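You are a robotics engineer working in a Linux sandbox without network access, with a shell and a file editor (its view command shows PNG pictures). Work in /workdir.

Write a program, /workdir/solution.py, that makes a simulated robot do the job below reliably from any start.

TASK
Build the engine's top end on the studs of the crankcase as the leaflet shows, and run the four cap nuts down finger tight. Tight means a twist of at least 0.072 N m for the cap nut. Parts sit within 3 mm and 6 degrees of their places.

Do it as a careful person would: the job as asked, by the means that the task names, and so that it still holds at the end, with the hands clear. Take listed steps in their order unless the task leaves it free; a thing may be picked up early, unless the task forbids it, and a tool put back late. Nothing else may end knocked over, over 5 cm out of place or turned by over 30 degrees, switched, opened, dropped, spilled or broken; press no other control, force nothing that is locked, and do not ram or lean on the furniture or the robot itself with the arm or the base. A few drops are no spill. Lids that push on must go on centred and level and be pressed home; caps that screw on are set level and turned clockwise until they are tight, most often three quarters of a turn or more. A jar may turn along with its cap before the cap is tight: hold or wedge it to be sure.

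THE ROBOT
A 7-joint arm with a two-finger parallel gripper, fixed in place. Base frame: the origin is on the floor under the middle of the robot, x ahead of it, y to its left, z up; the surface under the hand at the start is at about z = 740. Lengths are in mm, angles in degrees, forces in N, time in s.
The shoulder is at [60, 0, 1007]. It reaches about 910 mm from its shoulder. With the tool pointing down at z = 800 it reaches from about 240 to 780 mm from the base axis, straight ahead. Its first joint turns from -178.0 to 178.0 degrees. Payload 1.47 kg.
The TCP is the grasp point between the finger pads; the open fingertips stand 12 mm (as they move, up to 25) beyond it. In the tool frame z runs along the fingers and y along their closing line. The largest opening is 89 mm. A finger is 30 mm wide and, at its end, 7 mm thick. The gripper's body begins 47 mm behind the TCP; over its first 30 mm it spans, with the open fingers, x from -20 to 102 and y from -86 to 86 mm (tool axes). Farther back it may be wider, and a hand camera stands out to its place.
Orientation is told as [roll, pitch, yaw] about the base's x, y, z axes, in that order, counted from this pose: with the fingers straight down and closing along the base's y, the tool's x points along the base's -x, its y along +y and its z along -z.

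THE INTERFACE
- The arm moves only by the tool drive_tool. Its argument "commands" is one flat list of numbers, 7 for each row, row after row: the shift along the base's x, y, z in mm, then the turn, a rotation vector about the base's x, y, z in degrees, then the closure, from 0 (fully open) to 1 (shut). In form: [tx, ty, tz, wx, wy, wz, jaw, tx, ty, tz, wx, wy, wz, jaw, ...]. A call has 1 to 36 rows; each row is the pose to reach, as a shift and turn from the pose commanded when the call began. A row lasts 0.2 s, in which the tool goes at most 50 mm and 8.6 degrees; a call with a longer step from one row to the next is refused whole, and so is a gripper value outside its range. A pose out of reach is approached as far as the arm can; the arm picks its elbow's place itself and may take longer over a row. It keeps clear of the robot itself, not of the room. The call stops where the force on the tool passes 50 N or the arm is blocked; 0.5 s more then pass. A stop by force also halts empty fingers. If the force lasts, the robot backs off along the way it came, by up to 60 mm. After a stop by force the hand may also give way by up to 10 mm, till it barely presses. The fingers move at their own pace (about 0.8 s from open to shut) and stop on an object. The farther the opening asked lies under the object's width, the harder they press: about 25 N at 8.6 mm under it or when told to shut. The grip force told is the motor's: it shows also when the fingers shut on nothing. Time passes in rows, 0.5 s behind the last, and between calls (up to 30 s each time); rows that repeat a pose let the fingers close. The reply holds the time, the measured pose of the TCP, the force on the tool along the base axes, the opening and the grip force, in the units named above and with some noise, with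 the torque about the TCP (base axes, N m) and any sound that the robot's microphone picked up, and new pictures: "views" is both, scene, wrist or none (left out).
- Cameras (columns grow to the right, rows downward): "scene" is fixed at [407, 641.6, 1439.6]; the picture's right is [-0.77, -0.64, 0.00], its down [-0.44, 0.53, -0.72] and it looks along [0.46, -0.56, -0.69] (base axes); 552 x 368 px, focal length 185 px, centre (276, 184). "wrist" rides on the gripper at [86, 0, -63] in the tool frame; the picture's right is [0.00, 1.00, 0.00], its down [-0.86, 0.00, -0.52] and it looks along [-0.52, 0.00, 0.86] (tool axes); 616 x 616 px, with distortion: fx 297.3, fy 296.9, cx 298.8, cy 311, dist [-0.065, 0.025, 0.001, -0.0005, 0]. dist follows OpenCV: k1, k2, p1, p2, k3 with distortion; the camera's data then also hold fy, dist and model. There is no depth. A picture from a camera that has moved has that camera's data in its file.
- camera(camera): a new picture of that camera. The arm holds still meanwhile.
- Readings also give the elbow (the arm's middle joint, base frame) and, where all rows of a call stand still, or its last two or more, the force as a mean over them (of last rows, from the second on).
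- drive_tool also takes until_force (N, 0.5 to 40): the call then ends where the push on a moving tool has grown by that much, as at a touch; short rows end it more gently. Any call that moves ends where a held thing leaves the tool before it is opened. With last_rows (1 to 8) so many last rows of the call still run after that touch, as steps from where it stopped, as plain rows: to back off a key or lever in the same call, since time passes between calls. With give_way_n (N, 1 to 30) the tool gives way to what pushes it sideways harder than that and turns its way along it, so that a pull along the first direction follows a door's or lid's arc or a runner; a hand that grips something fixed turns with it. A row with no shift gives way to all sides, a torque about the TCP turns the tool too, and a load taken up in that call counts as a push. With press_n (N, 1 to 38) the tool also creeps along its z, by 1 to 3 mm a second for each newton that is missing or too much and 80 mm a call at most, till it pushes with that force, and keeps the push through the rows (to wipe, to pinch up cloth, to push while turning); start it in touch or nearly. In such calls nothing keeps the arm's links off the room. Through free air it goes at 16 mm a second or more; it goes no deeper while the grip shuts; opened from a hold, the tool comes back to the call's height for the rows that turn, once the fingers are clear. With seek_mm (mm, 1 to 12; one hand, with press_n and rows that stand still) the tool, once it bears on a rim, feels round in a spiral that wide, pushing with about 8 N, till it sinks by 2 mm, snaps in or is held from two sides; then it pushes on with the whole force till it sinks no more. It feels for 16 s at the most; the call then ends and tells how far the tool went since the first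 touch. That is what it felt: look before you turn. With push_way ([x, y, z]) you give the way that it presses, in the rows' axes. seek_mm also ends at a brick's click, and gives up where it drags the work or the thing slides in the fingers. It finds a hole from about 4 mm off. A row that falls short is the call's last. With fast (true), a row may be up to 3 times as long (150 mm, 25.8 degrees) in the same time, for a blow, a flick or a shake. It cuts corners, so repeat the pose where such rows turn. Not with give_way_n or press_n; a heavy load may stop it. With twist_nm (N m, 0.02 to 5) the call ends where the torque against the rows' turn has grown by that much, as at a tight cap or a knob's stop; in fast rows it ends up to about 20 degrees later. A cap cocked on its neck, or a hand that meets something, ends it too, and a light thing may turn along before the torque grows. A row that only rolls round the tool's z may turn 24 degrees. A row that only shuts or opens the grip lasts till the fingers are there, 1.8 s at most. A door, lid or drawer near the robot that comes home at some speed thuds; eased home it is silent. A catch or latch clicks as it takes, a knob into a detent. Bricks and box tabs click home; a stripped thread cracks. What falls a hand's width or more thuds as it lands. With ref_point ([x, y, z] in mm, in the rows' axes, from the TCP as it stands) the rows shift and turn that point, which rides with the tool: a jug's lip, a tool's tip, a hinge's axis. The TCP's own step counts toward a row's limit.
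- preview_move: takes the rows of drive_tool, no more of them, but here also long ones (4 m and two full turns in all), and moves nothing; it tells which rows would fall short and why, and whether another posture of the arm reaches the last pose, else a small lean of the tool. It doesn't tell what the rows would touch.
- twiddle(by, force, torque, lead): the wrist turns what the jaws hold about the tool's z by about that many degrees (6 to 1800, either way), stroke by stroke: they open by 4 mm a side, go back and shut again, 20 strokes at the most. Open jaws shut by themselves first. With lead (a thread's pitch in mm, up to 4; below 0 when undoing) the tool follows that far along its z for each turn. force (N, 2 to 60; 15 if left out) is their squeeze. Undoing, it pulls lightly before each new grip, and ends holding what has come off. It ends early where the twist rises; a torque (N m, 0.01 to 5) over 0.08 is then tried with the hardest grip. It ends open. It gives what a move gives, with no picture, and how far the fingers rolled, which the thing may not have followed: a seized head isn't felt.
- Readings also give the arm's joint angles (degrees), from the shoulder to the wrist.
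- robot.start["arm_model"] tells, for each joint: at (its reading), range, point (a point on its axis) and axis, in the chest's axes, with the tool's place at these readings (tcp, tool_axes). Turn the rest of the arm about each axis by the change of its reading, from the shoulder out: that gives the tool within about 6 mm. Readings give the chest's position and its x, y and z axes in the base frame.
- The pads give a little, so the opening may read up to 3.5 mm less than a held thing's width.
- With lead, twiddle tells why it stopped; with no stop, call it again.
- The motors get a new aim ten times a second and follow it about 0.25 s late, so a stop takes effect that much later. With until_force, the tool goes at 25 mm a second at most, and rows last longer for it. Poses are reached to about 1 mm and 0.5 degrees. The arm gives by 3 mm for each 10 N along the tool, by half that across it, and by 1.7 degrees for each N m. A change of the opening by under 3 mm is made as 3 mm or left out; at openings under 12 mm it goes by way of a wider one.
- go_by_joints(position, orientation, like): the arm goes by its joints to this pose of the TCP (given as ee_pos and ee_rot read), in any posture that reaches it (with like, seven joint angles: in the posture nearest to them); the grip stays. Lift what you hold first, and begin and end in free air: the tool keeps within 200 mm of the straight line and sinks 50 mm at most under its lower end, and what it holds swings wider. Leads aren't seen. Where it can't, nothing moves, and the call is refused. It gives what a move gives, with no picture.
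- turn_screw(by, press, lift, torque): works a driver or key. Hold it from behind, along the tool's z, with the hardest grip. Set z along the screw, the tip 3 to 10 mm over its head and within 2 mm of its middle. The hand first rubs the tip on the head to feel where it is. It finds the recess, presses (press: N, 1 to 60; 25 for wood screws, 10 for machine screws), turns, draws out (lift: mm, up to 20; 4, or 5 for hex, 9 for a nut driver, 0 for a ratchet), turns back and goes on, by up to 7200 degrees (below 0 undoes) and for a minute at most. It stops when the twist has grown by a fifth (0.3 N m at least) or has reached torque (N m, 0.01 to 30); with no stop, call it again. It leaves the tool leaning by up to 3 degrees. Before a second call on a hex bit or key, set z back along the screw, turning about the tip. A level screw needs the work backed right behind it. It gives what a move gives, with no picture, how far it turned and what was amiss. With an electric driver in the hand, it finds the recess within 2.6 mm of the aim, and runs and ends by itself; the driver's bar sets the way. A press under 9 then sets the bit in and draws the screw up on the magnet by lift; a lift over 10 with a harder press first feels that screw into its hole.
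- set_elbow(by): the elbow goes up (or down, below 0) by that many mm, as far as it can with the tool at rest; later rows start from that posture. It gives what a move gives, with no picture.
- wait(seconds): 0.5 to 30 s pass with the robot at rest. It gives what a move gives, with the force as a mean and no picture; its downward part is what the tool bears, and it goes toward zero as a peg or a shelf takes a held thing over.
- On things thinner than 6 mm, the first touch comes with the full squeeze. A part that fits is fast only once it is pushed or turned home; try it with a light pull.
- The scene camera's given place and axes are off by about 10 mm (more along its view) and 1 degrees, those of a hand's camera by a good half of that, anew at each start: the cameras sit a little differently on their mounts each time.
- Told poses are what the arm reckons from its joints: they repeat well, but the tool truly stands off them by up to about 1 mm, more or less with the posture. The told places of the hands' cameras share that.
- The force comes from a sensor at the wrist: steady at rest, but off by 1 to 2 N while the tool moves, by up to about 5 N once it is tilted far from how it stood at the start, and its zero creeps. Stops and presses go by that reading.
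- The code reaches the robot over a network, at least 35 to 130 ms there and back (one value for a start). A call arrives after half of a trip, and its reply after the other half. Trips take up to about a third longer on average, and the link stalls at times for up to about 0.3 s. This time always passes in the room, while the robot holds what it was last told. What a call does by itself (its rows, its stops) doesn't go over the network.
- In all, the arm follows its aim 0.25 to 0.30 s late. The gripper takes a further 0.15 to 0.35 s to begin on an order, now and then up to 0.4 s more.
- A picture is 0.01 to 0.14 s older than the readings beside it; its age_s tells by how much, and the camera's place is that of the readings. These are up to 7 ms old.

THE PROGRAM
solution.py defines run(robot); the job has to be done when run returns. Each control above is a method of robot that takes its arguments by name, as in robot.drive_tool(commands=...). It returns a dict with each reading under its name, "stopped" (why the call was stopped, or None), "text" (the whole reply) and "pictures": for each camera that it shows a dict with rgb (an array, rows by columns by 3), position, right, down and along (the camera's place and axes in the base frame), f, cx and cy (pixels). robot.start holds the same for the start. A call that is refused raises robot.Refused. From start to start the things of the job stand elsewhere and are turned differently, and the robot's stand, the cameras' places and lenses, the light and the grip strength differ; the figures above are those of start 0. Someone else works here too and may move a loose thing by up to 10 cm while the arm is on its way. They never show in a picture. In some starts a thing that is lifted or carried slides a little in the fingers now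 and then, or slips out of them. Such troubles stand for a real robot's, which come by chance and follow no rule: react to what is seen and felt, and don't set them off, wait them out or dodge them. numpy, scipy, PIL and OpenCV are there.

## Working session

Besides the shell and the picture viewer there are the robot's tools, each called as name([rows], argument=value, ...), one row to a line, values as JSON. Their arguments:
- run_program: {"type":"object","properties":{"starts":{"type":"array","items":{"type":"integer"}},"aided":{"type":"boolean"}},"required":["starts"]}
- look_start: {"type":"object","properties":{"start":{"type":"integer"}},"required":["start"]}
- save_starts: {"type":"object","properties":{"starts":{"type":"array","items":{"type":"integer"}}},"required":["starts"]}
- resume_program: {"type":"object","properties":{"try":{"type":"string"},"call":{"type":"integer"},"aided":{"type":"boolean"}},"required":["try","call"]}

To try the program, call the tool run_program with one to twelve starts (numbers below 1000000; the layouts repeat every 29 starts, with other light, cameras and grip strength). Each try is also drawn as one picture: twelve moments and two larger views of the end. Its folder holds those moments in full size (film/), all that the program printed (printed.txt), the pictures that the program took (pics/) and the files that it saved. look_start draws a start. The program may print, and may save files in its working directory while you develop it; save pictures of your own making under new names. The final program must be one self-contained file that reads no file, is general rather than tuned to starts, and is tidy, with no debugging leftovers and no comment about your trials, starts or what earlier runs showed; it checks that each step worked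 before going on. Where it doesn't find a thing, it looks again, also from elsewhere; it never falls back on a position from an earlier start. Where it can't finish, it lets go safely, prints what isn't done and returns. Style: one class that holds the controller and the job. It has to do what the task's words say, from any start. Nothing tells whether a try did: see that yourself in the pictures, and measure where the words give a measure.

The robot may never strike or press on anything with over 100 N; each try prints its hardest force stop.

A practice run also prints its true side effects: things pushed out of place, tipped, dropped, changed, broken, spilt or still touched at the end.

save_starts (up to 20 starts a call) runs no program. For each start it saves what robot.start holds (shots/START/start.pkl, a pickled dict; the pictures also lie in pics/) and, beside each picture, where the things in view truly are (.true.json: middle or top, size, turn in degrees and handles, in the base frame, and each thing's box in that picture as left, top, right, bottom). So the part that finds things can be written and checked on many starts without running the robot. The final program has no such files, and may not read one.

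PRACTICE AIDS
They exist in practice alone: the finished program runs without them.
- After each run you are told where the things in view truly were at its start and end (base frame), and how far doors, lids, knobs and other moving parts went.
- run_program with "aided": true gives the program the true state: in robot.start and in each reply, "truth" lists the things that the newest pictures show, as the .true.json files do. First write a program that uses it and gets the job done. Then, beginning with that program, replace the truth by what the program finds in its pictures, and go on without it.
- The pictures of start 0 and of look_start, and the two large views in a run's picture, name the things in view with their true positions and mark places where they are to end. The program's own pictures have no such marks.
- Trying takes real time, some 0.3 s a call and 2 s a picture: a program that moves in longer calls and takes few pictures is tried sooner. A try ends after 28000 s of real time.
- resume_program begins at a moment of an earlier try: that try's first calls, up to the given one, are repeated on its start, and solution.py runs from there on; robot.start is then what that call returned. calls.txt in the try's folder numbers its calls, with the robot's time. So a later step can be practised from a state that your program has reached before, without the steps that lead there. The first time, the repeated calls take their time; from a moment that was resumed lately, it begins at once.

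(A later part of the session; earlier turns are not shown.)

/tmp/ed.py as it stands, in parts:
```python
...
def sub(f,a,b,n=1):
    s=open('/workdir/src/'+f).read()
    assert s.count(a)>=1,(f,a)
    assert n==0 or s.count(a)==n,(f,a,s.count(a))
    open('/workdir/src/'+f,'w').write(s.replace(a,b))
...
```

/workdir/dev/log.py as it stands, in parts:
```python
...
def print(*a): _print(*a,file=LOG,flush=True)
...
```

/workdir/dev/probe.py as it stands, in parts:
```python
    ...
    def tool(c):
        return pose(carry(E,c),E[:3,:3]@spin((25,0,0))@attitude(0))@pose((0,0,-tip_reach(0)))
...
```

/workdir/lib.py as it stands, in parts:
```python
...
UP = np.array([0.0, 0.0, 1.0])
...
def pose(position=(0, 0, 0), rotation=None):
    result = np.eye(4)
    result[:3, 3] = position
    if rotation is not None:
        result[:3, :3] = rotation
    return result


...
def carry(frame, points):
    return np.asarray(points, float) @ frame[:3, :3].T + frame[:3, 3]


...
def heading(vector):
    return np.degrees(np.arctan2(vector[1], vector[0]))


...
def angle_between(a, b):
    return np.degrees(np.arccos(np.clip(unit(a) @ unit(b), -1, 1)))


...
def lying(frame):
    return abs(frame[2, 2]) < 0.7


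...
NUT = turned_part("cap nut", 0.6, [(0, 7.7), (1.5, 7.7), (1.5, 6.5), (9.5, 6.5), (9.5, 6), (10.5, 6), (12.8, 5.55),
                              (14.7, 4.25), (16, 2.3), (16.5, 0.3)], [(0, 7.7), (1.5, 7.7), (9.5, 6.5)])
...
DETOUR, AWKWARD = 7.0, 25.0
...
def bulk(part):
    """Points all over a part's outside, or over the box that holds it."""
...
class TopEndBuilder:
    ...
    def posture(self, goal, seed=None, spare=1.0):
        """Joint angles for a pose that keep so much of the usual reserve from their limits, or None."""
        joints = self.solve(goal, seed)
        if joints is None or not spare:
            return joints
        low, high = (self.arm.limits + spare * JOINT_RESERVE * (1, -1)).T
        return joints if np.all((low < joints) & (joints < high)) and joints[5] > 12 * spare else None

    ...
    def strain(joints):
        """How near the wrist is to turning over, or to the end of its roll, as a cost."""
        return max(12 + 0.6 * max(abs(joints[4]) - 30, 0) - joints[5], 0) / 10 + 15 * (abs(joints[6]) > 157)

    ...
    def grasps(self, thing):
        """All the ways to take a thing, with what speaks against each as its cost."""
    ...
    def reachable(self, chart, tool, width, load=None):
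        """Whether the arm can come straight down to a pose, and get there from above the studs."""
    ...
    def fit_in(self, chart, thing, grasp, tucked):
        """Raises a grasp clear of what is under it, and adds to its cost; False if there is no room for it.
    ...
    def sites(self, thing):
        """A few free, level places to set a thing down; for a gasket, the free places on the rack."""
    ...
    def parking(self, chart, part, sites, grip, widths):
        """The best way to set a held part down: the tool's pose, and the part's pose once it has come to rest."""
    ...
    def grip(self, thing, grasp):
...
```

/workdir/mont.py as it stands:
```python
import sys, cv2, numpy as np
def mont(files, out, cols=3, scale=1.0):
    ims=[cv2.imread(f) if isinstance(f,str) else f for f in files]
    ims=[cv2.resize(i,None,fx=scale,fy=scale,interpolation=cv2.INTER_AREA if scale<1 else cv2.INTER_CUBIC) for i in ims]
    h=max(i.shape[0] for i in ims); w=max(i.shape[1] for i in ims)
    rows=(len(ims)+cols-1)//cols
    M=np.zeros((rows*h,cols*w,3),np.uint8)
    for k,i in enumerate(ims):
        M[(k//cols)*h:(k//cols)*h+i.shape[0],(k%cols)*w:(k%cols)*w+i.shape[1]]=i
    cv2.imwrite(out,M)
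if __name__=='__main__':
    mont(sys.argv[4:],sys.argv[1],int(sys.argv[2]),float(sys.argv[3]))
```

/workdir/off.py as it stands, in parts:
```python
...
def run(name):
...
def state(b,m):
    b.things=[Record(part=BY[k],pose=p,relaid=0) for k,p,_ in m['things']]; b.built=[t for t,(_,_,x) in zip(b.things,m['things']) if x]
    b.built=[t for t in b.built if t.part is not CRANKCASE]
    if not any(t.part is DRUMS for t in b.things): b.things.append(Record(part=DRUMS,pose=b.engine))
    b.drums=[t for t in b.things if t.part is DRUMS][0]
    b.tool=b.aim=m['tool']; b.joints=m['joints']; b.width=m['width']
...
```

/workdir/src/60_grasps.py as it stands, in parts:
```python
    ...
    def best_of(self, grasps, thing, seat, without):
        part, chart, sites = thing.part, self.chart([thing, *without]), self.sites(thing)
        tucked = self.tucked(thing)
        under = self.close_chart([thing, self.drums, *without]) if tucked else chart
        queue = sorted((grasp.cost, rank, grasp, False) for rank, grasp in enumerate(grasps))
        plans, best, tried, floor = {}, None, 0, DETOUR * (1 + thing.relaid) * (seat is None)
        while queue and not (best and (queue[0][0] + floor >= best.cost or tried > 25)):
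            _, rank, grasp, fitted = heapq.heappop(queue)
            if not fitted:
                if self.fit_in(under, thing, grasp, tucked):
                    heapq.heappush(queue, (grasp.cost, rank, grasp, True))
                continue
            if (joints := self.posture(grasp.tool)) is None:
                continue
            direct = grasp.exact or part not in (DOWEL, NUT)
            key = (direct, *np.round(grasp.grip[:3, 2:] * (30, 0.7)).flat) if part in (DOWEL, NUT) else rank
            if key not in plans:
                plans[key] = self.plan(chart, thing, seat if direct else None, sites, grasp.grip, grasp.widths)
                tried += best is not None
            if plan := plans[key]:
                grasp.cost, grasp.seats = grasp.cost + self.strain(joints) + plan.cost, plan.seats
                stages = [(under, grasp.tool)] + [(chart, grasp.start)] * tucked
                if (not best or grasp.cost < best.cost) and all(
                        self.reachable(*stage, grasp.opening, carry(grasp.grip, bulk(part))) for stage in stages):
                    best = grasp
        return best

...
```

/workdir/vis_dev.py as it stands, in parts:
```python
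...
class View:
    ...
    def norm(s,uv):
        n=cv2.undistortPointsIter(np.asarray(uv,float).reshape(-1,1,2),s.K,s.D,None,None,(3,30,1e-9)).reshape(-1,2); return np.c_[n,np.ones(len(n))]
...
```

```bash
cd /workdir; cat > /tmp/n2.py <<'EOF'
import sys; sys.path.insert(0,'/workdir')
from off import *
np.set_printoptions(precision=2,suppress=True,linewidth=200)
def show(name,n):
    b=run(name); m=[m for m in b.M if m['n']==n][0]
    state(b,m); b.failed=[]
    t=min((t for t in b.things if t.part is NUT),key=lambda t:np.linalg.norm(t.pose[:3,3]-m['info'][1][:3,3])); t.pose=m['info'][1]
    print(name,n,t.pose[:3,3],'axis',t.pose[:3,2],'tilt',angle_between(t.pose[:3,2],UP))
    chart=b.chart([t]); sites=b.sites(t); seen=set()
    for g in sorted(b.grasps(t),key=lambda g:g.cost):
        if g.cost>1.5: break
        c0=g.cost
        lean=round(-np.degrees(np.arcsin(g.tool[2,0]))); key=(lean,round(heading(g.tool[:3,1])))
        if key in seen: continue
        if not b.fit_in(chart,t,g,False): continue
        seen.add(key)
        j=b.posture(g.tool)
        if j is None: print(key,'no posture'); continue
        pl=b.parking(chart,t.part,sites,g.grip,g.widths)
        print(key,'c0 %.1f fit %.1f strain %.1f'%(c0,g.cost,b.strain(j)),'reach',b.reachable(chart,g.tool,g.opening,carry(g.grip,bulk(NUT))),'rest %.0f cost %.1f'%(angle_between(pl.rest[:3,2],UP),pl.cost) if pl else None,'axis in tool',g.grip[:3,2])
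show('064_start287',792); show('073_start303',891); show('073_start294',950)
EOF
python3 /tmp/n2.py
```

```text
064_start287 792 [552.99 135.66 747.65] axis [-0.15  0.98 -0.14] tilt 98.0
(0, 9) c0 0.0 fit 0.0 strain 0.0 reach True rest 30 cost 7.2 axis in tool [ 0.99 -0.    0.14]
(0, -171) c0 0.0 fit 0.0 strain 0.0 reach True rest 98 cost 9.0 axis in tool [-0.99 -0.    0.14]
(-15, 9) c0 0.4 fit 1.4 strain 0.0 reach True rest 98 cost 9.0 axis in tool [ 0.92 -0.    0.39]
(15, -171) c0 0.4 fit 1.4 strain 0.0 reach True rest 98 cost 9.0 axis in tool [-0.92 -0.    0.39]
(-15, -171) c0 0.4 fit 1.4 strain 0.0 reach True rest 98 cost 9.0 axis in tool [-0.99 -0.   -0.12]
(-25, 9) c0 0.6 fit 3.1 strain 0.0 reach True rest 98 cost 9.0 axis in tool [ 0.84 -0.    0.54]
(25, -171) c0 0.6 fit 3.1 strain 0.0 reach True rest 98 cost 9.0 axis in tool [-0.84 -0.    0.54]
(-25, -171) c0 0.6 fit 3.1 strain 0.0 reach True rest 30 cost 6.7 axis in tool [-0.96 -0.   -0.29]
(15, 9) c0 0.8 fit 2.0 strain 0.0 reach True rest 20 cost 3.1 axis in tool [ 0.99 -0.   -0.12]
(0, 99) c0 1.0 fit 1.0 strain 15.0 reach True rest 98 cost 9.0 axis in tool [0.   0.99 0.14]
(0, -81) c0 1.0 fit 1.0 strain 0.0 reach True rest 98 cost 9.0 axis in tool [ 0.   -0.99  0.14]
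(-35, 9) c0 1.3 fit 2.6 strain 0.0 reach True rest 98 cost 9.0 axis in tool [ 0.73 -0.    0.68]
(35, -171) c0 1.3 fit 3.0 strain 0.0 reach True rest 98 cost 9.0 axis in tool [-0.73 -0.    0.68]
(-35, -171) c0 1.3 fit 3.0 strain 0.0 reach False rest 20 cost 3.5 axis in tool [-0.89 -0.   -0.45]
(15, 99) no posture
(-15, 99) c0 1.4 fit 3.0 strain 15.0 reach True rest 98 cost 9.0 axis in tool [-0.04  0.99  0.13]
(15, -81) c0 1.4 fit 3.0 strain 0.0 reach True rest 98 cost 9.0 axis in tool [ 0.04 -0.99  0.13]
(-15, -81) no posture
(0, 24) c0 1.5 fit 1.5 strain 0.0 reach True rest 30 cost 7.2 axis in tool [ 0.99 -0.    0.14]
(0, -6) c0 1.5 fit 1.5 strain 0.0 reach True rest 30 cost 7.2 axis in tool [ 0.99 -0.    0.14]
(0, -156) c0 1.5 fit 1.5 strain 0.0 reach True rest 98 cost 9.0 axis in tool [-0.99 -0.    0.14]
(0, 174) c0 1.5 fit 1.5 strain 0.0 reach True rest 98 cost 9.0 axis in tool [-0.99 -0.    0.14]
073_start303 891 [236.31 390.95 758.93] axis [ 0.61  0.78 -0.14] tilt 98.0
(0, -38) c0 0.0 fit 0.4 strain 0.0 reach True rest 30 cost 7.2 axis in tool [0.99 0.   0.14]
(0, 142) c0 0.0 fit 0.0 strain 15.0 reach True rest 98 cost 9.0 axis in tool [-0.99 -0.    0.14]
(15, -38) c0 0.4 fit 2.9 strain 0.0 reach True rest 20 cost 2.3 axis in tool [ 0.99  0.   -0.12]
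(-15, -38) no posture
(15, 142) no posture
(-15, 142) c0 0.4 fit 2.9 strain 15.0 reach True rest 98 cost 9.0 axis in tool [-0.99 -0.   -0.12]
(0, 52) c0 1.0 fit 1.0 strain 0.0 reach True rest 98 cost 9.0 axis in tool [-0.    0.99  0.14]
(0, -128) c0 1.0 fit 1.0 strain 0.0 reach True rest 98 cost 9.0 axis in tool [ 0.   -0.99  0.14]
(25, -38) c0 1.0 fit 4.0 strain 0.0 reach True rest 20 cost 2.8 axis in tool [ 0.96  0.   -0.29]
(-25, -38) no posture
(25, 142) no posture
(-25, 142) c0 1.0 fit 4.0 strain 15.0 reach True rest 30 cost 6.7 axis in tool [-0.96 -0.   -0.29]
(35, -38) c0 1.3 fit 6.6 strain 0.0 reach False rest 0 cost 2.4 axis in tool [ 0.89  0.   -0.45]
(-35, -38) no posture
(35, 142) no posture
(-35, 142) c0 1.3 fit 4.8 strain 15.0 reach False rest 20 cost 2.9 axis in tool [-0.89 -0.   -0.45]
(0, -23) c0 1.5 fit 1.5 strain 0.0 reach True rest 30 cost 7.2 axis in tool [0.99 0.   0.14]
(0, -53) c0 1.5 fit 2.7 strain 0.0 reach True rest 30 cost 7.2 axis in tool [0.99 0.   0.14]
(0, 157) no posture
(0, 127) c0 1.5 fit 1.5 strain 0.0 reach True rest 98 cost 9.0 axis in tool [-0.99 -0.    0.14]
073_start294 950 [365.    75.72 760.15] axis [-0.58 -0.8  -0.14] tilt 98.0
(0, 144) c0 0.0 fit 0.0 strain 0.0 reach True rest 30 cost 7.2 axis in tool [0.99 0.   0.14]
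(0, -36) c0 0.0 fit 0.0 strain 0.0 reach True rest 98 cost 9.0 axis in tool [-0.99  0.    0.14]
(15, 144) no posture
(-15, 144) c0 0.4 fit 2.3 strain 0.0 reach True rest 98 cost 9.0 axis in tool [0.92 0.   0.39]
(15, -36) c0 0.4 fit 2.3 strain 0.0 reach True rest 98 cost 9.0 axis in tool [-0.92  0.    0.39]
(-15, -36) no posture
(0, -126) c0 1.0 fit 1.0 strain 0.0 reach True rest 98 cost 9.0 axis in tool [0.   0.99 0.14]
(0, 54) c0 1.0 fit 1.0 strain 0.0 reach True rest 98 cost 9.0 axis in tool [-0.   -0.99  0.14]
(25, 144) no posture
(-25, 144) c0 1.0 fit 2.7 strain 15.0 reach True rest 98 cost 9.0 axis in tool [0.84 0.   0.54]
(25, -36) c0 1.0 fit 2.7 strain 0.0 reach True rest 98 cost 9.0 axis in tool [-0.84  0.    0.54]
(-25, -36) no posture
(35, 144) no posture
(-35, 144) c0 1.3 fit 3.5 strain 15.0 reach True rest 98 cost 9.0 axis in tool [0.73 0.   0.68]
(35, -36) c0 1.3 fit 3.5 strain 0.0 reach True rest 98 cost 9.0 axis in tool [-0.73  0.    0.68]
(-35, -36) no posture
(-15, -126) no posture
(15, 54) no posture
(-15, 54) c0 1.4 fit 4.0 strain 0.0 reach True rest 98 cost 9.0 axis in tool [-0.04 -0.99  0.13]
(0, 159) c0 1.5 fit 1.5 strain 0.0 reach True rest 30 cost 7.2 axis in tool [0.99 0.   0.14]
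(0, 129) c0 1.5 fit 1.5 strain 0.0 reach True rest 30 cost 7.2 axis in tool [0.99 0.   0.14]
(0, -21) c0 1.5 fit 1.5 strain 0.0 reach True rest 98 cost 9.0 axis in tool [-0.99  0.    0.14]
(0, -51) c0 1.5 fit 1.5 strain 0.0 reach True rest 98 cost 9.0 axis in tool [-0.99  0.    0.14]
```

```bash
cd /workdir; python3 - <<'EOF'
import sys; sys.path.insert(0,'/tmp')
from ed import *
sub('60_grasps.py','''        plans, best, tried, floor = {}, None, 0, DETOUR * (1 + thing.relaid) * (seat is None)
        while queue and not (best and (queue[0][0] + floor >= best.cost or tried > 25)):
''','''        righting = part is NUT and lying(thing.pose)
        plans, best, tried, floor = {}, None, 0, DETOUR * (1 + thing.relaid) * (seat is None or righting)
        while queue and not (best and (queue[0][0] + floor >= best.cost or tried > (90 if righting else 25))):
''')
EOF
./mk.sh; (python3 /tmp/n1.py 073_start303 073_start291 073_start294 073_start295 073_start296 064_start287 064_start273 > /tmp/a1 & python3 /tmp/n1.py 073_start298 073_start304 064_start283 064_start284 064_start286 > /tmp/a2; wait); cat /tmp/a1 /tmp/a2 | awk '{print $1,$2,$6,$8,$10,$12,"rest",$15,"z",$17,"drop",$19,$21,$26}' | column -t
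```

```text
bash: column: command not found
```

```bash
cd /workdir; cat src/20_motion.py; cat src/55_travel.py
```

```text
    # ------------------------------------------------------------------ kinematics

    def forward(self, joints):
        """The tool's pose, and each joint's point and axis."""
        rotation, shift, points, axes = np.eye(3), np.zeros(3), [], []
        for point, axis, angle in zip(self.arm.points, self.arm.axes, joints - self.arm.at):
            points.append(rotation @ point + shift)
            axes.append(rotation @ axis)
            rotation = rotation @ spin(axis * angle)
            shift = points[-1] - rotation @ point
        return pose(shift, rotation) @ self.arm.tool, np.array(points), np.array(axes)

    def solve(self, goal, seed=None):
        """Elbow-up joint angles for a tool pose, or None."""
        wrist = carry(goal, (0, 0, -247)) - self.shoulder
        if np.linalg.norm(wrist) > 722:
            return None
        if seed is None:
            azimuth = heading(wrist)
            seed = [azimuth, 10, 0, 100, 0, 80, wrap(azimuth - heading(goal[:3, 1]) - 90)]
        joints = np.array(seed, float)
        ease = np.array([1, 1, 0.05, 1, 1, 1, 1])
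        for _ in range(25):
            tool, points, axes = self.forward(joints)
            error = np.r_[(goal[:3, 3] - tool[:3, 3]) / 300, np.radians(turn_of(goal @ inverse(tool)))]
            if np.abs(error).max() < 1e-3:
                break
            jacobian = np.vstack([np.cross(axes, tool[:3, 3] - points).T / 300, axes.T]) * ease
            step = ease * (jacobian.T @ np.linalg.solve(jacobian @ jacobian.T + 2e-4 * np.eye(6), error))
            joints += np.degrees(step * min(1.0, 0.5 / np.abs(step).max()))
        else:
            return None
        return joints

    def joints_for(self, goal):
        if (joints := self.solve(goal)) is None:
            raise Mishap("a place is out of the arm's reach")
        return joints

    def posture(self, goal, seed=None, spare=1.0):
        """Joint angles for a pose that keep so much of the usual reserve from their limits, or None."""
        joints = self.solve(goal, seed)
        if joints is None or not spare:
            return joints
        low, high = (self.arm.limits + spare * JOINT_RESERVE * (1, -1)).T
        return joints if np.all((low < joints) & (joints < high)) and joints[5] > 12 * spare else None

    @staticmethod
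    def strain(joints):
        """How near the wrist is to turning over, or to the end of its roll, as a cost."""
        return max(12 + 0.6 * max(abs(joints[4]) - 30, 0) - joints[5], 0) / 10 + 15 * (abs(joints[6]) > 157)

    def at_ease(self, tool):
        """Whether the arm is neither folded up nor wrung at a pose."""
        joints = self.posture(tool)
        return joints is not None and np.all(np.abs(joints[[3, 4, 6]]) < (140, 85, 157))

    def barred(self, tool):
        """Whether the arm has lately failed to get to a pose much like this one."""
        return any(np.linalg.norm(tool[:2, 3] - other[:2, 3]) < 60 and gap(tool, other)[1] < 20 for other in self.unreached)

    # ------------------------------------------------------------------ moving

    def read(self, reply):
        rotation = Rotation.from_euler("xyz", reply["ee_rot"], degrees=True).as_matrix()
        self.tool = pose(reply["ee_pos"], rotation @ TOOL_DOWN)
        self.joints = np.array(reply["joint angles"], float)
        self.force = np.array(reply.get("mean force", reply["wrist_force"]), float)
        self.width = reply["gripper_width"]
        self.reply = reply
        return reply

    def call(self, control, **arguments):
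        try:
            return self.read(getattr(self.robot, control)(**arguments))
        except self.robot.Refused as refusal:
            self.aim = self.tool
            raise Mishap(f"a move was refused: {refusal}") from None

    def drive(self, rows, **options):
        return self.call("drive_tool", commands=[float(value) for row in rows for value in (*row, self.jaw)], **options)

    def pause(self, rows=1, **options):
        return self.drive(np.zeros((rows, 6)), **options)

    def swing(self, goal, joints):
        """Goes to a pose by the joints; False if the robot finds no way there."""
        angles = Rotation.from_matrix(goal[:3, :3] @ TOOL_DOWN).as_euler("xyz", degrees=True)
        try:
            self.call("go_by_joints", position=goal[:3, 3].tolist(), orientation=angles.tolist(), like=joints.tolist())
        except Mishap:
            return False
        self.aim = self.tool if self.reply["stopped"] else goal
        self.check_hold()
        return True

    def follow(self, path, **options):
        """Drives through poses, one to a row; False if it stopped or fell short."""
        for start in range(0, len(path), 22):
            poses = path[start:start + 22]
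            rows = [np.r_[goal[:3, 3] - self.aim[:3, 3], turn_of(goal @ inverse(self.aim))] for goal in poses]
            stopped = self.drive(rows, **options)["stopped"]
            arrived = not stopped and np.all(np.less(gap(self.tool, poses[-1]), (6, 3)))
            self.aim = poses[-1] if arrived else self.tool
            self.check_hold()
            if not arrived:
                return False
        return True

    def glide(self, goal, pace=30.0, **options):
        """A straight move of `pace` mm a row at the most."""
        length, angle = gap(self.aim, goal)
        count = int(max(length / pace, angle / min(7.5, pace / 3))) + 1
        return self.follow([blend(self.aim, goal, part / count) for part in range(1, count + 1)], **options)

    def settle(self, goal, pace=30.0):
        """A straight move through free air, corrected for what the arm gives under its load."""
        for _ in range(4):
            if not self.glide(goal, pace):
                return False
            length, angle = gap(self.tool, goal)
            if length < 0.6 and angle < 0.35:
                break
            self.aim = blend(self.aim, self.tool, 1.0 if length > 1.3 else 0.5)
        return length < 2

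    def set_width(self, width):
        self.jaw = float(np.clip(1 - width / FULL_OPEN, 0, 1))
        self.pause()
        self.pause(2)

    def check_hold(self):
        if self.held and (self.width < self.held.least or "left" in (self.reply["stopped"] or "")):
            self.strayed, self.held = self.held.thing.part, None
            self.fallen.add(self.strayed)
            raise Mishap(f"the {self.strayed.name} has left the fingers")

    # ------------------------------------------------------------------ getting about

    def ascent(self, tool, joints, height, spare=0.7):
        """Steps from a pose up toward a height over the bench, drawn sideways only as far as the reach demands."""
        way = [Record(tool=tool, joints=joints, drawn=False)]
        outward = unit((tool[:3, 3] - self.shoulder) * (1, 1, 0))
        while (last := way[-1]).tool[2, 3] < self.bench + height:
            for pull in (0, -6, -12, 8, -20, -30, 20):
                tool = shifted(last.tool, 25 * UP + pull * outward)
                if (joints := self.posture(tool, last.joints, spare)) is not None:
                    way.append(Record(tool=tool, joints=joints, drawn=last.drawn or pull != 0))
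                    break
            else:
                break
        return way

    def crossing(self, start, end):
        """Steps from one posture to another, with all joints turning evenly."""
        errors = [step.tool @ inverse(self.forward(step.joints)[0]) for step in (start, end)]

        def step_at(part):
            joints = start.joints + part * (end.joints - start.joints)
            return Record(tool=blend(*errors, part) @ self.forward(joints)[0], joints=joints)

        probes = [step_at(part).tool for part in np.linspace(0, 1, 9)]
        count = int(8 * np.max([np.divide(gap(a, b), (30, 7)) for a, b in zip(probes, probes[1:])])) + 1
        return [step_at(part) for part in np.linspace(0, 1, count + 1)]

    def skyline(self):
        """The chart to travel by: a part may have been put anywhere since it was last seen."""
        return [np.maximum(layer, self.bench + TALLEST) for layer in self.chart()]

    def clears(self, skyline, tool, joints, least=15):
        load = carry(self.held.grip, bulk(self.held.thing.part)) if self.held else None
        return self.leeway(skyline, tool, self.width, 3, joints, load) >= least

    def route(self, goal):
        """The legs of the lowest clear way to a pose: up, across and down."""
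        skyline = self.skyline()
        ways = [self.ascent(self.aim, self.joints, CEILING, 0), self.ascent(goal, self.joints_for(goal), CEILING)]
        for height in np.arange(max(self.aim[2, 3], goal[2, 3]), max(way[-1].tool[2, 3] for way in ways) + 25, 25):
            up, down = (way[:1 + sum(step.tool[2, 3] < height - 1 for step in way)] for way in ways)
            across = self.crossing(up[-1], down[-1])
            if all(self.clears(skyline, step.tool, step.joints) for step in across):
                return up, across, down[::-1]
        raise Mishap("there is no clear way for the arm")

    def travel(self, goal):
        for attempt in range(3):
            if attempt == 2 or self.joints[5] < 0:
                self.untangle()
            up, across, down = self.route(goal)
            if all(self.follow([step.tool for step in leg[1:]]) for leg in (up, across)):
                self.raise_elbow(down[0].joints)
                if self.joints[5] > 0 and self.follow([step.tool for step in down[1:]]):
                    return
            if self.reply["stopped"]:
                break
        self.unreached.append(goal)
        raise Mishap(f"the arm did not get where it was sent: {self.reply['stopped'] or 'it fell short'}")

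    def untangle(self):
        """Goes high up and takes the arm's usual posture."""
        if abs(self.joints[6]) > 170:
            self.glide(self.aim @ flat(0, 0, 0, -15 * np.sign(self.joints[6])), 15)
        self.follow([step.tool for step in self.ascent(self.aim, self.joints, CEILING, 0)[1:]])
        side = np.clip(heading(self.aim[:3, 3] - self.shoulder), -100, 100)
        goal = pose(self.shoulder * (1, 1, 0) + 450 * bearing(side) + (self.bench + CEILING) * UP, attitude(side))
        if self.clears(self.skyline(), shifted(self.aim, -50 * UP), self.joints):
            self.swing(goal, self.joints_for(goal))

    def raise_elbow(self, joints):
        """Brings the arm back to the planned posture, if its elbow has strayed on the way."""
        stray = self.forward(joints)[1][3] - self.forward(self.joints)[1][3]
        if np.linalg.norm(stray) < 30:
            return
        skyline = self.skyline()
        way = self.crossing(Record(tool=self.aim, joints=self.joints), Record(tool=self.aim, joints=joints))
        free = all(self.clears(skyline, step.tool, step.joints, 0)
                   and np.linalg.norm((step.tool[:3, 3] - self.shoulder)[:2]) > 290 for step in way)
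        if not (free and self.swing(self.aim, joints)) and stray[2] > 10:
            with contextlib.suppress(Mishap):
                self.call("set_elbow", by=float(stray[2]))

    def rise(self):
        """Goes up till the hand and its load are clear of everything."""
        fingers = carry(self.aim, hand_points(round(self.width))[0])
        if min(self.drum_gap(fingers + lift * UP) for lift in (10, 20, 30)) < 2:
            self.glide(self.aim @ pose(-SLANT_IN * UP), 5, until_force=20)
        skyline, path = self.skyline(), []
        for step in self.ascent(self.aim, self.joints, CEILING, 0):
            path.append(step.tool)
            if self.clears(skyline, step.tool, step.joints):
                break
        return len(path) < 2 or self.glide(path[1], 8) and self.follow(path[2:])

    def approach(self, goal):
        """Travels to the first clear place over a pose; returns the steps down from there."""
        skyline, path = self.skyline(), []
        for step in self.ascent(goal, self.joints_for(goal), CEILING):
            path.append(step.tool)
            if len(path) > 1 and self.clears(skyline, step.tool, step.joints):
                break
        self.travel(path[-1])
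        return path[-2::-1]

    def lower_by_steps(self, path):
        """Goes down, feeling for anything in the way."""
        if not self.follow(path, until_force=7):
            raise Mishap("something is in the hand's way down")
        self.settle(self.aim)

    def close_in(self, goal):
        """The last, slow step down; returns how far the tool stayed off."""
        if self.glide(goal, 5, until_force=6):
            self.settle(goal)
        return gap(self.tool, goal)[0]
```

```bash
cd /workdir; cat /tmp/a1 /tmp/a2 | awk '{print $1,$2,$6,$8,$10,$12,"rest",$15,"z",$17,"drop",$19,$21,$26}'
```

```text
073_start303 790 -0 0 0.00 16.0 rest 98 z 7.8 drop 0.3 -0 4s
073_start303 822 15 0 0.00 12.8 rest 20 z 2.6 drop 16.4 -63 5s
073_start303 851 15 0 0.00 12.8 rest 20 z 2.6 drop 16.4 -63 5s
073_start303 891 15 0 0.00 12.2 rest 20 z 2.6 drop 16.2 -63 4s
073_start291 739 15 0 0.00 10.9 rest 20 z 2.6 drop 16.5 -63 4s
073_start291 790 15 0 0.00 10.7 rest 20 z 2.6 drop 10.9 -63 4s
073_start291 913 15 0 0.00 11.0 rest 20 z 2.6 drop 10.9 -63 3s
073_start294 634 25 0 0.00 15.0 rest 20 z 2.6 drop 9.7 -53 2s
073_start294 673 15 0 0.00 10.6 rest 20 z 2.6 drop 10.9 -63 3s
073_start294 761 -0 0 0.99 19.0 rest 98 z 7.8 drop 0.3 -0 4s
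073_start294 824 15 0 0.00 10.4 rest 20 z 2.6 drop 11.0 -63 5s
073_start294 907 15 0 0.00 17.2 rest 20 z 2.6 drop 19.2 -63 4s
073_start294 950 15 0 0.00 13.1 rest 20 z 2.6 drop 16.2 -63 5s
073_start294 992 15 0 0.00 10.6 rest 20 z 2.6 drop 10.9 -63 5s
073_start295 1357 15 0 0.00 10.8 rest 20 z 2.6 drop 16.5 -63 2s
073_start296 931 15 0 0.00 17.1 rest 98 z 7.8 drop 0.3 15 5s
073_start296 964 15 0 0.00 10.9 rest 20 z 16.4 drop 10.9 -63 4s
064_start287 53 12 0 0.24 17.2 rest 20 z 2.6 drop 9.5 -63 4s
064_start287 720 -45 0 0.00 18.7 rest 20 z 2.6 drop 13.5 33 1s
064_start287 755 -55 0 0.00 13.5 rest 20 z 2.6 drop 7.2 23 4s
064_start287 792 15 0 0.00 12.0 rest 20 z 2.6 drop 16.5 -63 4s
064_start287 825 15 0 0.00 12.0 rest 20 z 2.6 drop 16.5 -63 4s
064_start287 857 15 0 0.00 12.0 rest 20 z 2.6 drop 16.5 -63 4s
064_start287 888 -0 0 0.00 13.9 rest 30 z 3.9 drop 11.9 -68 4s
064_start287 920 15 0 0.00 11.1 rest 20 z 2.6 drop 10.9 -63 4s
064_start287 951 15 0 0.00 11.2 rest 20 z 2.6 drop 16.4 -63 4s
064_start287 985 15 0 0.00 10.9 rest 20 z 2.6 drop 16.5 -63 4s
064_start273 882 -0 0 0.99 23.4 rest 98 z 21.0 drop 0.3 -0 1s
064_start273 926 15 0 0.00 11.5 rest 20 z 15.8 drop 16.4 -63 4s
064_start273 967 15 0 0.00 10.6 rest 20 z 2.6 drop 10.9 -63 5s
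064_start273 1008 15 0 0.00 10.6 rest 20 z 2.6 drop 10.9 -63 5s
073_start298 957 15 0 0.00 11.1 rest 20 z 2.6 drop 16.4 -63 4s
073_start298 1046 15 0 0.00 14.1 rest 20 z 2.6 drop 5.2 -63 4s
073_start298 1079 -0 0 0.00 14.8 rest 30 z 3.9 drop 7.3 -68 4s
073_start298 1156 15 0 0.00 10.7 rest 20 z 2.6 drop 10.9 -63 5s
073_start304 750 -0 0 0.03 12.7 rest 20 z 15.9 drop 7.5 -78 5s
073_start304 843 -55 0 0.00 14.3 rest 20 z 2.6 drop 9.8 23 1s
073_start304 884 15 0 0.00 10.7 rest 20 z 2.6 drop 10.9 -63 4s
064_start283 1372 15 0 0.00 12.4 rest 20 z 2.6 drop 10.8 -63 3s
064_start283 1410 15 0 0.00 11.5 rest 20 z 2.6 drop 16.4 -63 3s
064_start283 1462 25 0 0.00 14.8 rest 20 z 2.6 drop 19.2 -53 3s
064_start283 1506 15 0 0.00 10.7 rest 20 z 2.6 drop 10.9 -63 3s
064_start283 1547 -0 0 0.00 11.1 rest 20 z 16.3 drop 13.4 -78 3s
064_start283 1581 -0 0 0.00 10.7 rest 20 z 16.3 drop 13.4 -78 3s
064_start284 659 -15 0 0.00 17.5 rest 98 z 7.8 drop 0.3 -15 4s
064_start284 846 -0 24 0.95 32.8 rest 98 z 7.8 drop 5.3 3 5s
064_start284 886 -0 0 0.00 16.5 rest 20 z 14.4 drop 13.6 -78 2s
064_start284 915 15 0 0.00 10.9 rest 20 z 14.4 drop 10.9 -63 4s
064_start286 751 -55 0 0.00 14.8 rest 20 z 2.6 drop 7.2 23 2s
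064_start286 784 15 0 0.00 12.7 rest 20 z 2.6 drop 16.5 -63 5s
064_start286 819 15 0 0.00 10.6 rest 20 z 2.6 drop 10.9 -63 4s
064_start286 875 15 0 0.00 12.1 rest 20 z 2.6 drop 10.9 -63 4s
```

```bash
cd /workdir; cat dev/x2.py; cat src/65_dragging.py; tail -25 runs/073_start290/log.txt | cut -c1-200; cat mk.sh
```

```text
def run(robot):
    cv2.setNumThreads(1)
    b=Dev(robot); restore(b,'069_start270',100000)
    b.arm=TopEndBuilder(Record(start=pickle.load(open('/workdir/runs/064_start270/meta.pk','rb'))['start'])).arm
    try:
        b.built=[x for x in b.built if x.part not in FIXTURES]
        d=[x for x in b.things if x.part is DOWEL and x not in b.built and b.on_engine(x)]
        b.built+=d
        print(len(b.built),[x.part.name for x in b.built])
        b.overviews=b.scan()
        b.recover(); print([b.where(x) for x in b.loose() if x.part is DOWEL])
        b.persist(lambda: b.advance(DOWEL,b.engine@STACK[5][1]), b.recover, 2)
    except Exception: print(traceback.format_exc())

    # ------------------------------------------------------------------ drawing a thing out of a tight place

    def touches(self, chart, thing):
        """Costs and poses of the shut hand with its fingertips on a thing's top; the cheapest first."""
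        cloud = carry(thing.pose, bulk(thing.part))
        tops = [np.r_[(cloud.mean(0) if thing.part in CASTINGS else self.middle(thing.part, thing.pose))[:2], cloud[:, 2].max()]]
        if thing.part in CASTINGS and not tilted(thing, TOPPLED):
            tops = carry(thing.pose, TOUCH_SPOTS[thing.part])
        options = []
        for side, lean, roll in itertools.product(range(0, 360, 15), (0, 10, -10, 20, -20, -30, -45), range(-24, 25, 8)):
            rotation = attitude(side, lean, roll)
            for top, spot in itertools.product(tops, itertools.product((-13, 0, 13), (-5, 0, 5))):
                lowest = rotation[2, :2] @ spot + np.abs(rotation[2, :2]) @ (13, 5) < 0.1
                if lowest or thing.part in (DOWEL, NUT) and np.hypot(lean, roll) < 25:
                    tool = pose(top, rotation) @ pose(-np.r_[spot, tip_reach(0)])
                    if self.leeway(chart, tool, 0, 0) > 1:
                        tight = CRAMPED[self.room(chart, tool, [0])] + sum(gap(tool, old)[0] < 8 for old in self.failed)
                        options.append((np.hypot(lean, roll) / 8 + np.linalg.norm(spot) / 15 + tight, tool))
        return sorted(options, key=first)

    def slides(self, thing):
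        """The shifts that are open to a thing; first those that end in the open and within easy reach."""
        relief, middle = self.relief([thing]), self.middle(thing.part, thing.pose)
        cloud = carry(thing.pose, bulk(thing.part))
        foot, core = cloud[:, 2].min(), middle + 0.6 * (cloud - middle)
        room = cv2.distanceTransform(np.uint8(relief < foot + 18), cv2.DIST_L2, 5)
        step = max(foot + 3.5, self.lookup(relief, core).max())
        options = []
        for way in range(0, 360, 10):
            for length in range(3, 41 if thing.part.profile is not None else 91, 3):
                shift = length * bearing(way)
                under = self.lookup(relief, core + shift)
                if under.max() > step or not self.lookup(self.bench_top, core + 1.3 * shift).all():
                    break
                far = max(np.linalg.norm((middle + shift - self.shoulder)[:2]) - 650, 0)
                cost = far / 3 + length / 10 + 4 * (under.min() < foot - 4) - min(self.lookup(room, core + shift).min(), 40)
                options.append((cost, shift))
        return [shift for _, shift in sorted(options, key=first)]

    def dragging(self, thing):
        """The hand's pose and the shift for a drag; if possible one after which the thing can be taken."""
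        def awkwardness(touch):
            cost, tool = touch
            ahead = carry(tool, tip_reach(0) * UP) - self.middle(thing.part, thing.pose)
            return cost + 8 * abs(tool[:3, 2] @ unit(shift)) + (thing.part not in CASTINGS) * ahead @ unit(shift) / 5

        chart, plans = self.chart([thing]), []
        usable = (touch for touch in self.touches(chart, thing) if self.reachable(chart, touch[1], 0))
        touches = list(itertools.islice(usable, 60))
        for shift in self.slides(thing):
            if any(np.linalg.norm(shift - other) < 0.35 * np.linalg.norm(shift) for _, other in plans):
                continue
            for _, tool in sorted(touches, key=awkwardness):
                if all(self.leeway(chart, shifted(tool, part * shift), 0, 0) > 0 for part in (0.33, 0.67, 1)) \
                        and self.reachable(chart, shifted(tool, shift), 0):
                    plans.append((tool, shift))
                    if self.choose(Record(part=thing.part, pose=shifted(thing.pose, shift), relaid=0), None, [thing]):
                        return plans[-1]
                    break
            if len(plans) > 5:
                break
        if not plans:
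            self.doubtful.append(self.middle(thing.part, thing.pose))
            raise Mishap(f"the {thing.part.name} can't be got at")
        return plans[0]

    def drag(self, thing):
        """Draws a thing along with the shut fingertips pressed lightly on its top."""
        if thing.part.tint or self.on_engine(thing):
            raise Mishap(f"the {thing.part.name} can't be got at")
        tool, shift = self.dragging(thing)
        self.failed.append(tool)
        self.set_width(0)
        self.lower_by_steps(self.approach(shifted(tool, 6 * UP)))
        if self.sink(tool[2, 3] - 6, 1.5, 2) or self.tool[2, 3] > tool[2, 3] + 4:
            self.doubtful.append(self.middle(thing.part, thing.pose))
            raise Mishap(f"the fingertips do not find the top of the {thing.part.name}")
        count, start = int(np.linalg.norm(shift) / 3) + 1, self.tool
        self.rub(np.outer(np.r_[0, 0, 0:count + 1] / count, np.r_[shift, 0, 0, 0]), DRAG_PRESS.get(thing.part, 5))
        thing.pose = shifted(thing.pose, (self.tool[:3, 3] - start[:3, 3]) * (1, 1, 0))
        self.rise()
        self.locate(thing)

    def rub(self, rows, press, way=-UP, **options):
        """Runs through rows with the fingers pressed against something."""
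        self.drive(rows, press_n=press, push_way=way.tolist(), **options)
        self.aim = self.tool

    def rolling(self, thing):
        """How to roll a thing that stands in a corner outward along the crankcase's end, or None.

        The shut fingers start with their narrow side 3 mm off it, slanted to pass under the round end.
        """
        part, foot = thing.part, self.middle(thing.part, thing.pose) - thing.part.height / 2 * UP
        x, y, _ = carry(inverse(self.engine), foot)
        away, outward, radius = np.sign(x) * self.engine[:3, 0], np.sign(y) * self.engine[:3, 1], part.profile[0, 1]
        slack, length = max(x - CASE_BODY[1], CASE_BODY[0] - x) - radius, min(12, 2 * (CASE_BODY[2] + 1 - abs(y)))
        if lying(thing.pose) or slack > 16 or length < 3:
            return None
        chart, under = self.chart([thing]), self.close_chart([thing, self.drums])
        pinch, stroke = -(3 + slack) * away, length * outward
        for height, ahead, roll, end in itertools.product((3.5, 5.5, 7.5, 9), (0, 2), (36, 30, 24, 20, 16), (1, -1)):
            rotation = spin(roll * np.cross(UP, outward)) @ attitude(heading(end * away))
            corner = (-15 * end, 7 * np.sign(rotation[:, 1] @ outward), tip_reach(0))
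            tool = pose(foot + (radius + 3) * away + ahead * outward + height * UP - rotation @ corner, rotation)
            stages = [shifted(tool, shift) for shift in (0, pinch, pinch + stroke)]
            if all(self.case_gap(stage, 0) > 0.7 and self.reachable(under, stage, 0) for stage in stages) \
                    and self.reachable(chart, tool @ pose(-SLANT_IN * UP), 0):
                return tool, pinch, stroke
        return None

    def roll_out(self, thing, tool, pinch, stroke):
        self.set_width(0)
        self.lower_by_steps(self.approach(tool @ pose(-SLANT_IN * UP)))
        if self.close_in(tool) > 2.5:
            raise Mishap(f"something is in the fingers' way to the {thing.part.name}")
        self.glide(shifted(tool, pinch + 2 * unit(pinch)), 1.5, until_force=3)
        self.rub(np.outer(np.r_[0, 0:9] / 8, np.r_[stroke, 0, 0, 0]), 4, unit(pinch))
        self.glide(shifted(self.aim, -3 * unit(pinch)), 2)
        thing.pose = shifted(thing.pose, pinch - 3 * unit(pinch) + stroke / 2)
        self.rise()

    def pressing(self, thing, seat):
        """The best pose of the hand with a corner of each fingertip on the long sides of a flat part on its seat."""
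        chart, options = self.chart([thing]), []
        for side, lean, x in itertools.product((0, 180), range(-55, 56, 5), range(-16, 17, 4)):
            tool = self.pinch(carry(seat, (x, 0, 0.5)), seat[:3, :3] @ attitude(side, lean), (15 * np.sign(lean), 0),
                              PRESSING_WIDTH, PRESSING_WIDTH, 0).tool
            if all(self.leeway(chart, shifted(tool, along * seat[:3, 0]), PRESSING_WIDTH, 0) > 0 for along in (-3, 0, 3)):
                options.append((abs(x) / 8 + abs(lean) / 15 + 2 * sum(gap(tool, old)[0] < 5 for old in self.failed), tool))
        for _, tool in sorted(options, key=first):
            if self.reachable(chart, tool, PRESSING_WIDTH):
                return tool
        raise Mishap(f"the {thing.part.name} can't be got at")

    def rub_in(self, thing, seat):
        """Works a flat part that has stuck down onto its seat, with the fingertips on it going round in small circles."""
        tool, press = self.pressing(thing, seat), 4 if thing.part.tint else 14
        self.failed.append(tool)
        self.set_width(PRESSING_WIDTH)
        above = shifted(tool, (carry(thing.pose, bulk(thing.part))[:, 2].max() - seat[2, 3] + 5) * UP)
        self.lower_by_steps(self.approach(above))
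        for radius in (1.2, 1.8, 2.2):
            self.sink(tool[2, 3] - 1.5, 1.5, 3)
            if self.tool[2, 3] < tool[2, 3] + 0.7:
                break
            self.rub(circling(radius + (press - 4) * ARM_GIVE), press, ref_point=((seat[:3, 3] - tool[:3, 3]) * (1, 1, 0)).tolist())
        self.rise()

    def on_the_spot(self, thing, grasps):
        """The best of some grasps for working a part where it is, or None."""
        chart = self.chart([thing])
        fitting = [grasp for grasp in grasps if grasp.exact and self.fit_in(chart, thing, grasp, False)]
        return next((grasp for grasp in sorted(fitting, key=lambda grasp: grasp.cost) if all(
            self.reachable(chart, shifted(grasp.tool, -drop * UP), grasp.opening) for drop in (0, 6))), None)

    def unwedge(self, barrel, seat, grasp):
        """Lifts the barrel off its dowels and lets it slide down the studs again."""
        self.grip(barrel, grasp)
        self.glide(shifted(self.aim, (seat[2, 3] + 22 - barrel.pose[2, 3]) * UP), 2, until_force=22)
        self.let_go(seat)

    def shake_down(self, thing, seat, grasp):
        """Works a casting that has stuck down the studs, held by its top and going round in small circles."""
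        self.grip(thing, grasp)
        start = self.aim
        for radius in (1.5, 2.5):
            if self.sink(max(start[2, 3] - 5, start[2, 3] + seat[2, 3] - thing.pose[2, 3]), 1, 6):
                break
            self.drive(circling(radius) - (0, 0, 2, 0, 0, 0), ref_point=((seat[:3, 3] - start[:3, 3]) * (1, 1, 0)).tolist())
            self.aim = shifted(self.aim, -2 * UP)
        self.let_go(seat)

    def coax(self, thing, seat):
        """Brings down a flat part that has stuck on the studs; False if it is better lifted off and put on anew."""
        off = thing.pose[:3, 3] - seat[:3, 3]
        thing.relaid += 1
        if np.hypot(*off[:2]) > 5 or off[2] > self.entry_height(thing.part, seat) - 5 or thing.relaid % 3 == 0:
            if self.choose(thing, seat):
                return False
        if thing.part in CASTINGS and (grasp := self.on_the_spot(thing, self.casting_grasps(thing))):
            self.shake_down(thing, seat, grasp)
        elif thing.part is BARREL and thing.relaid % 2 and (grasp := self.on_the_spot(thing, self.slanted_grasps(thing))):
            self.unwedge(thing, seat, grasp)
        else:
            self.rub_in(thing, seat)
        return True
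 599   fitted 0.66 [0. 0. 2.] tilt 0.0
 599   examined True 
 599 == fire ring gasket #315 real 830
 608   locate fire ring gasket [-239, -87, 13] r563 moved 1.1 
 608   take fire ring gasket lean 35 roll 0 open 84 cost 3.4 seat 
 623   confirm 0.81 [ 0.1  0.  -0.1] 
 634   held w74.1
 640   inspect [0. 0. 0.] [0. 0. 0.] 
      #344 drive z931.7 F[0.0, 0.1, -0.3] w74.1 stopped in row 7: the force on the tool changed by as much as was asked; the commanded pose now lies on the row's line, as far along as the tool got {"j
 650   lowered to +3.4 [ 0.   0.1 -0.3]
 664   fitted 0.80 [0.6 0.1 0. ] tilt 0.5
 664   examined True 
 664 == head #354 real 905
 674   locate head [232, 23, 52] r441 moved 0.4 
 674   take head lean 0 roll 0 open 38 cost 0.6 seat 
 686   confirm 0.93 [-0.3 -0.1  0.3] 
 696   held w26.7
 702   inspect [0.3 0.5 0.3] [ 0.6  0.1 -0.1] 
      #386 drive z972.6 F[-0.1, 0.1, -4.7] w26.7 stopped in row 6: the force on the tool changed by as much as was asked; the commanded pose now lies on the row's line, as far along as the tool got {"
 715   lowered to +6.4 [-0.1  0.1 -4.7]
 732   fitted 0.89 [1.1 0.8 4.6] tilt 2.5
 732   examined False 
the head has stuck over its seat; trying again
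Stopped: Dev.shake_down() takes 3 positional arguments but 4 were given. Not fitted: head, camshaft, cover gasket, cover, cap nut, cap nut, cap nut, cap nut.
real 992 cpu 69 MB 307
#!/bin/bash
cd /workdir; cat src/[0-9]*.py > lib.py; cp lib.py solution.py
for f in "$@"; do cat dev/$f >> solution.py; done
python3 -m py_compile solution.py
```

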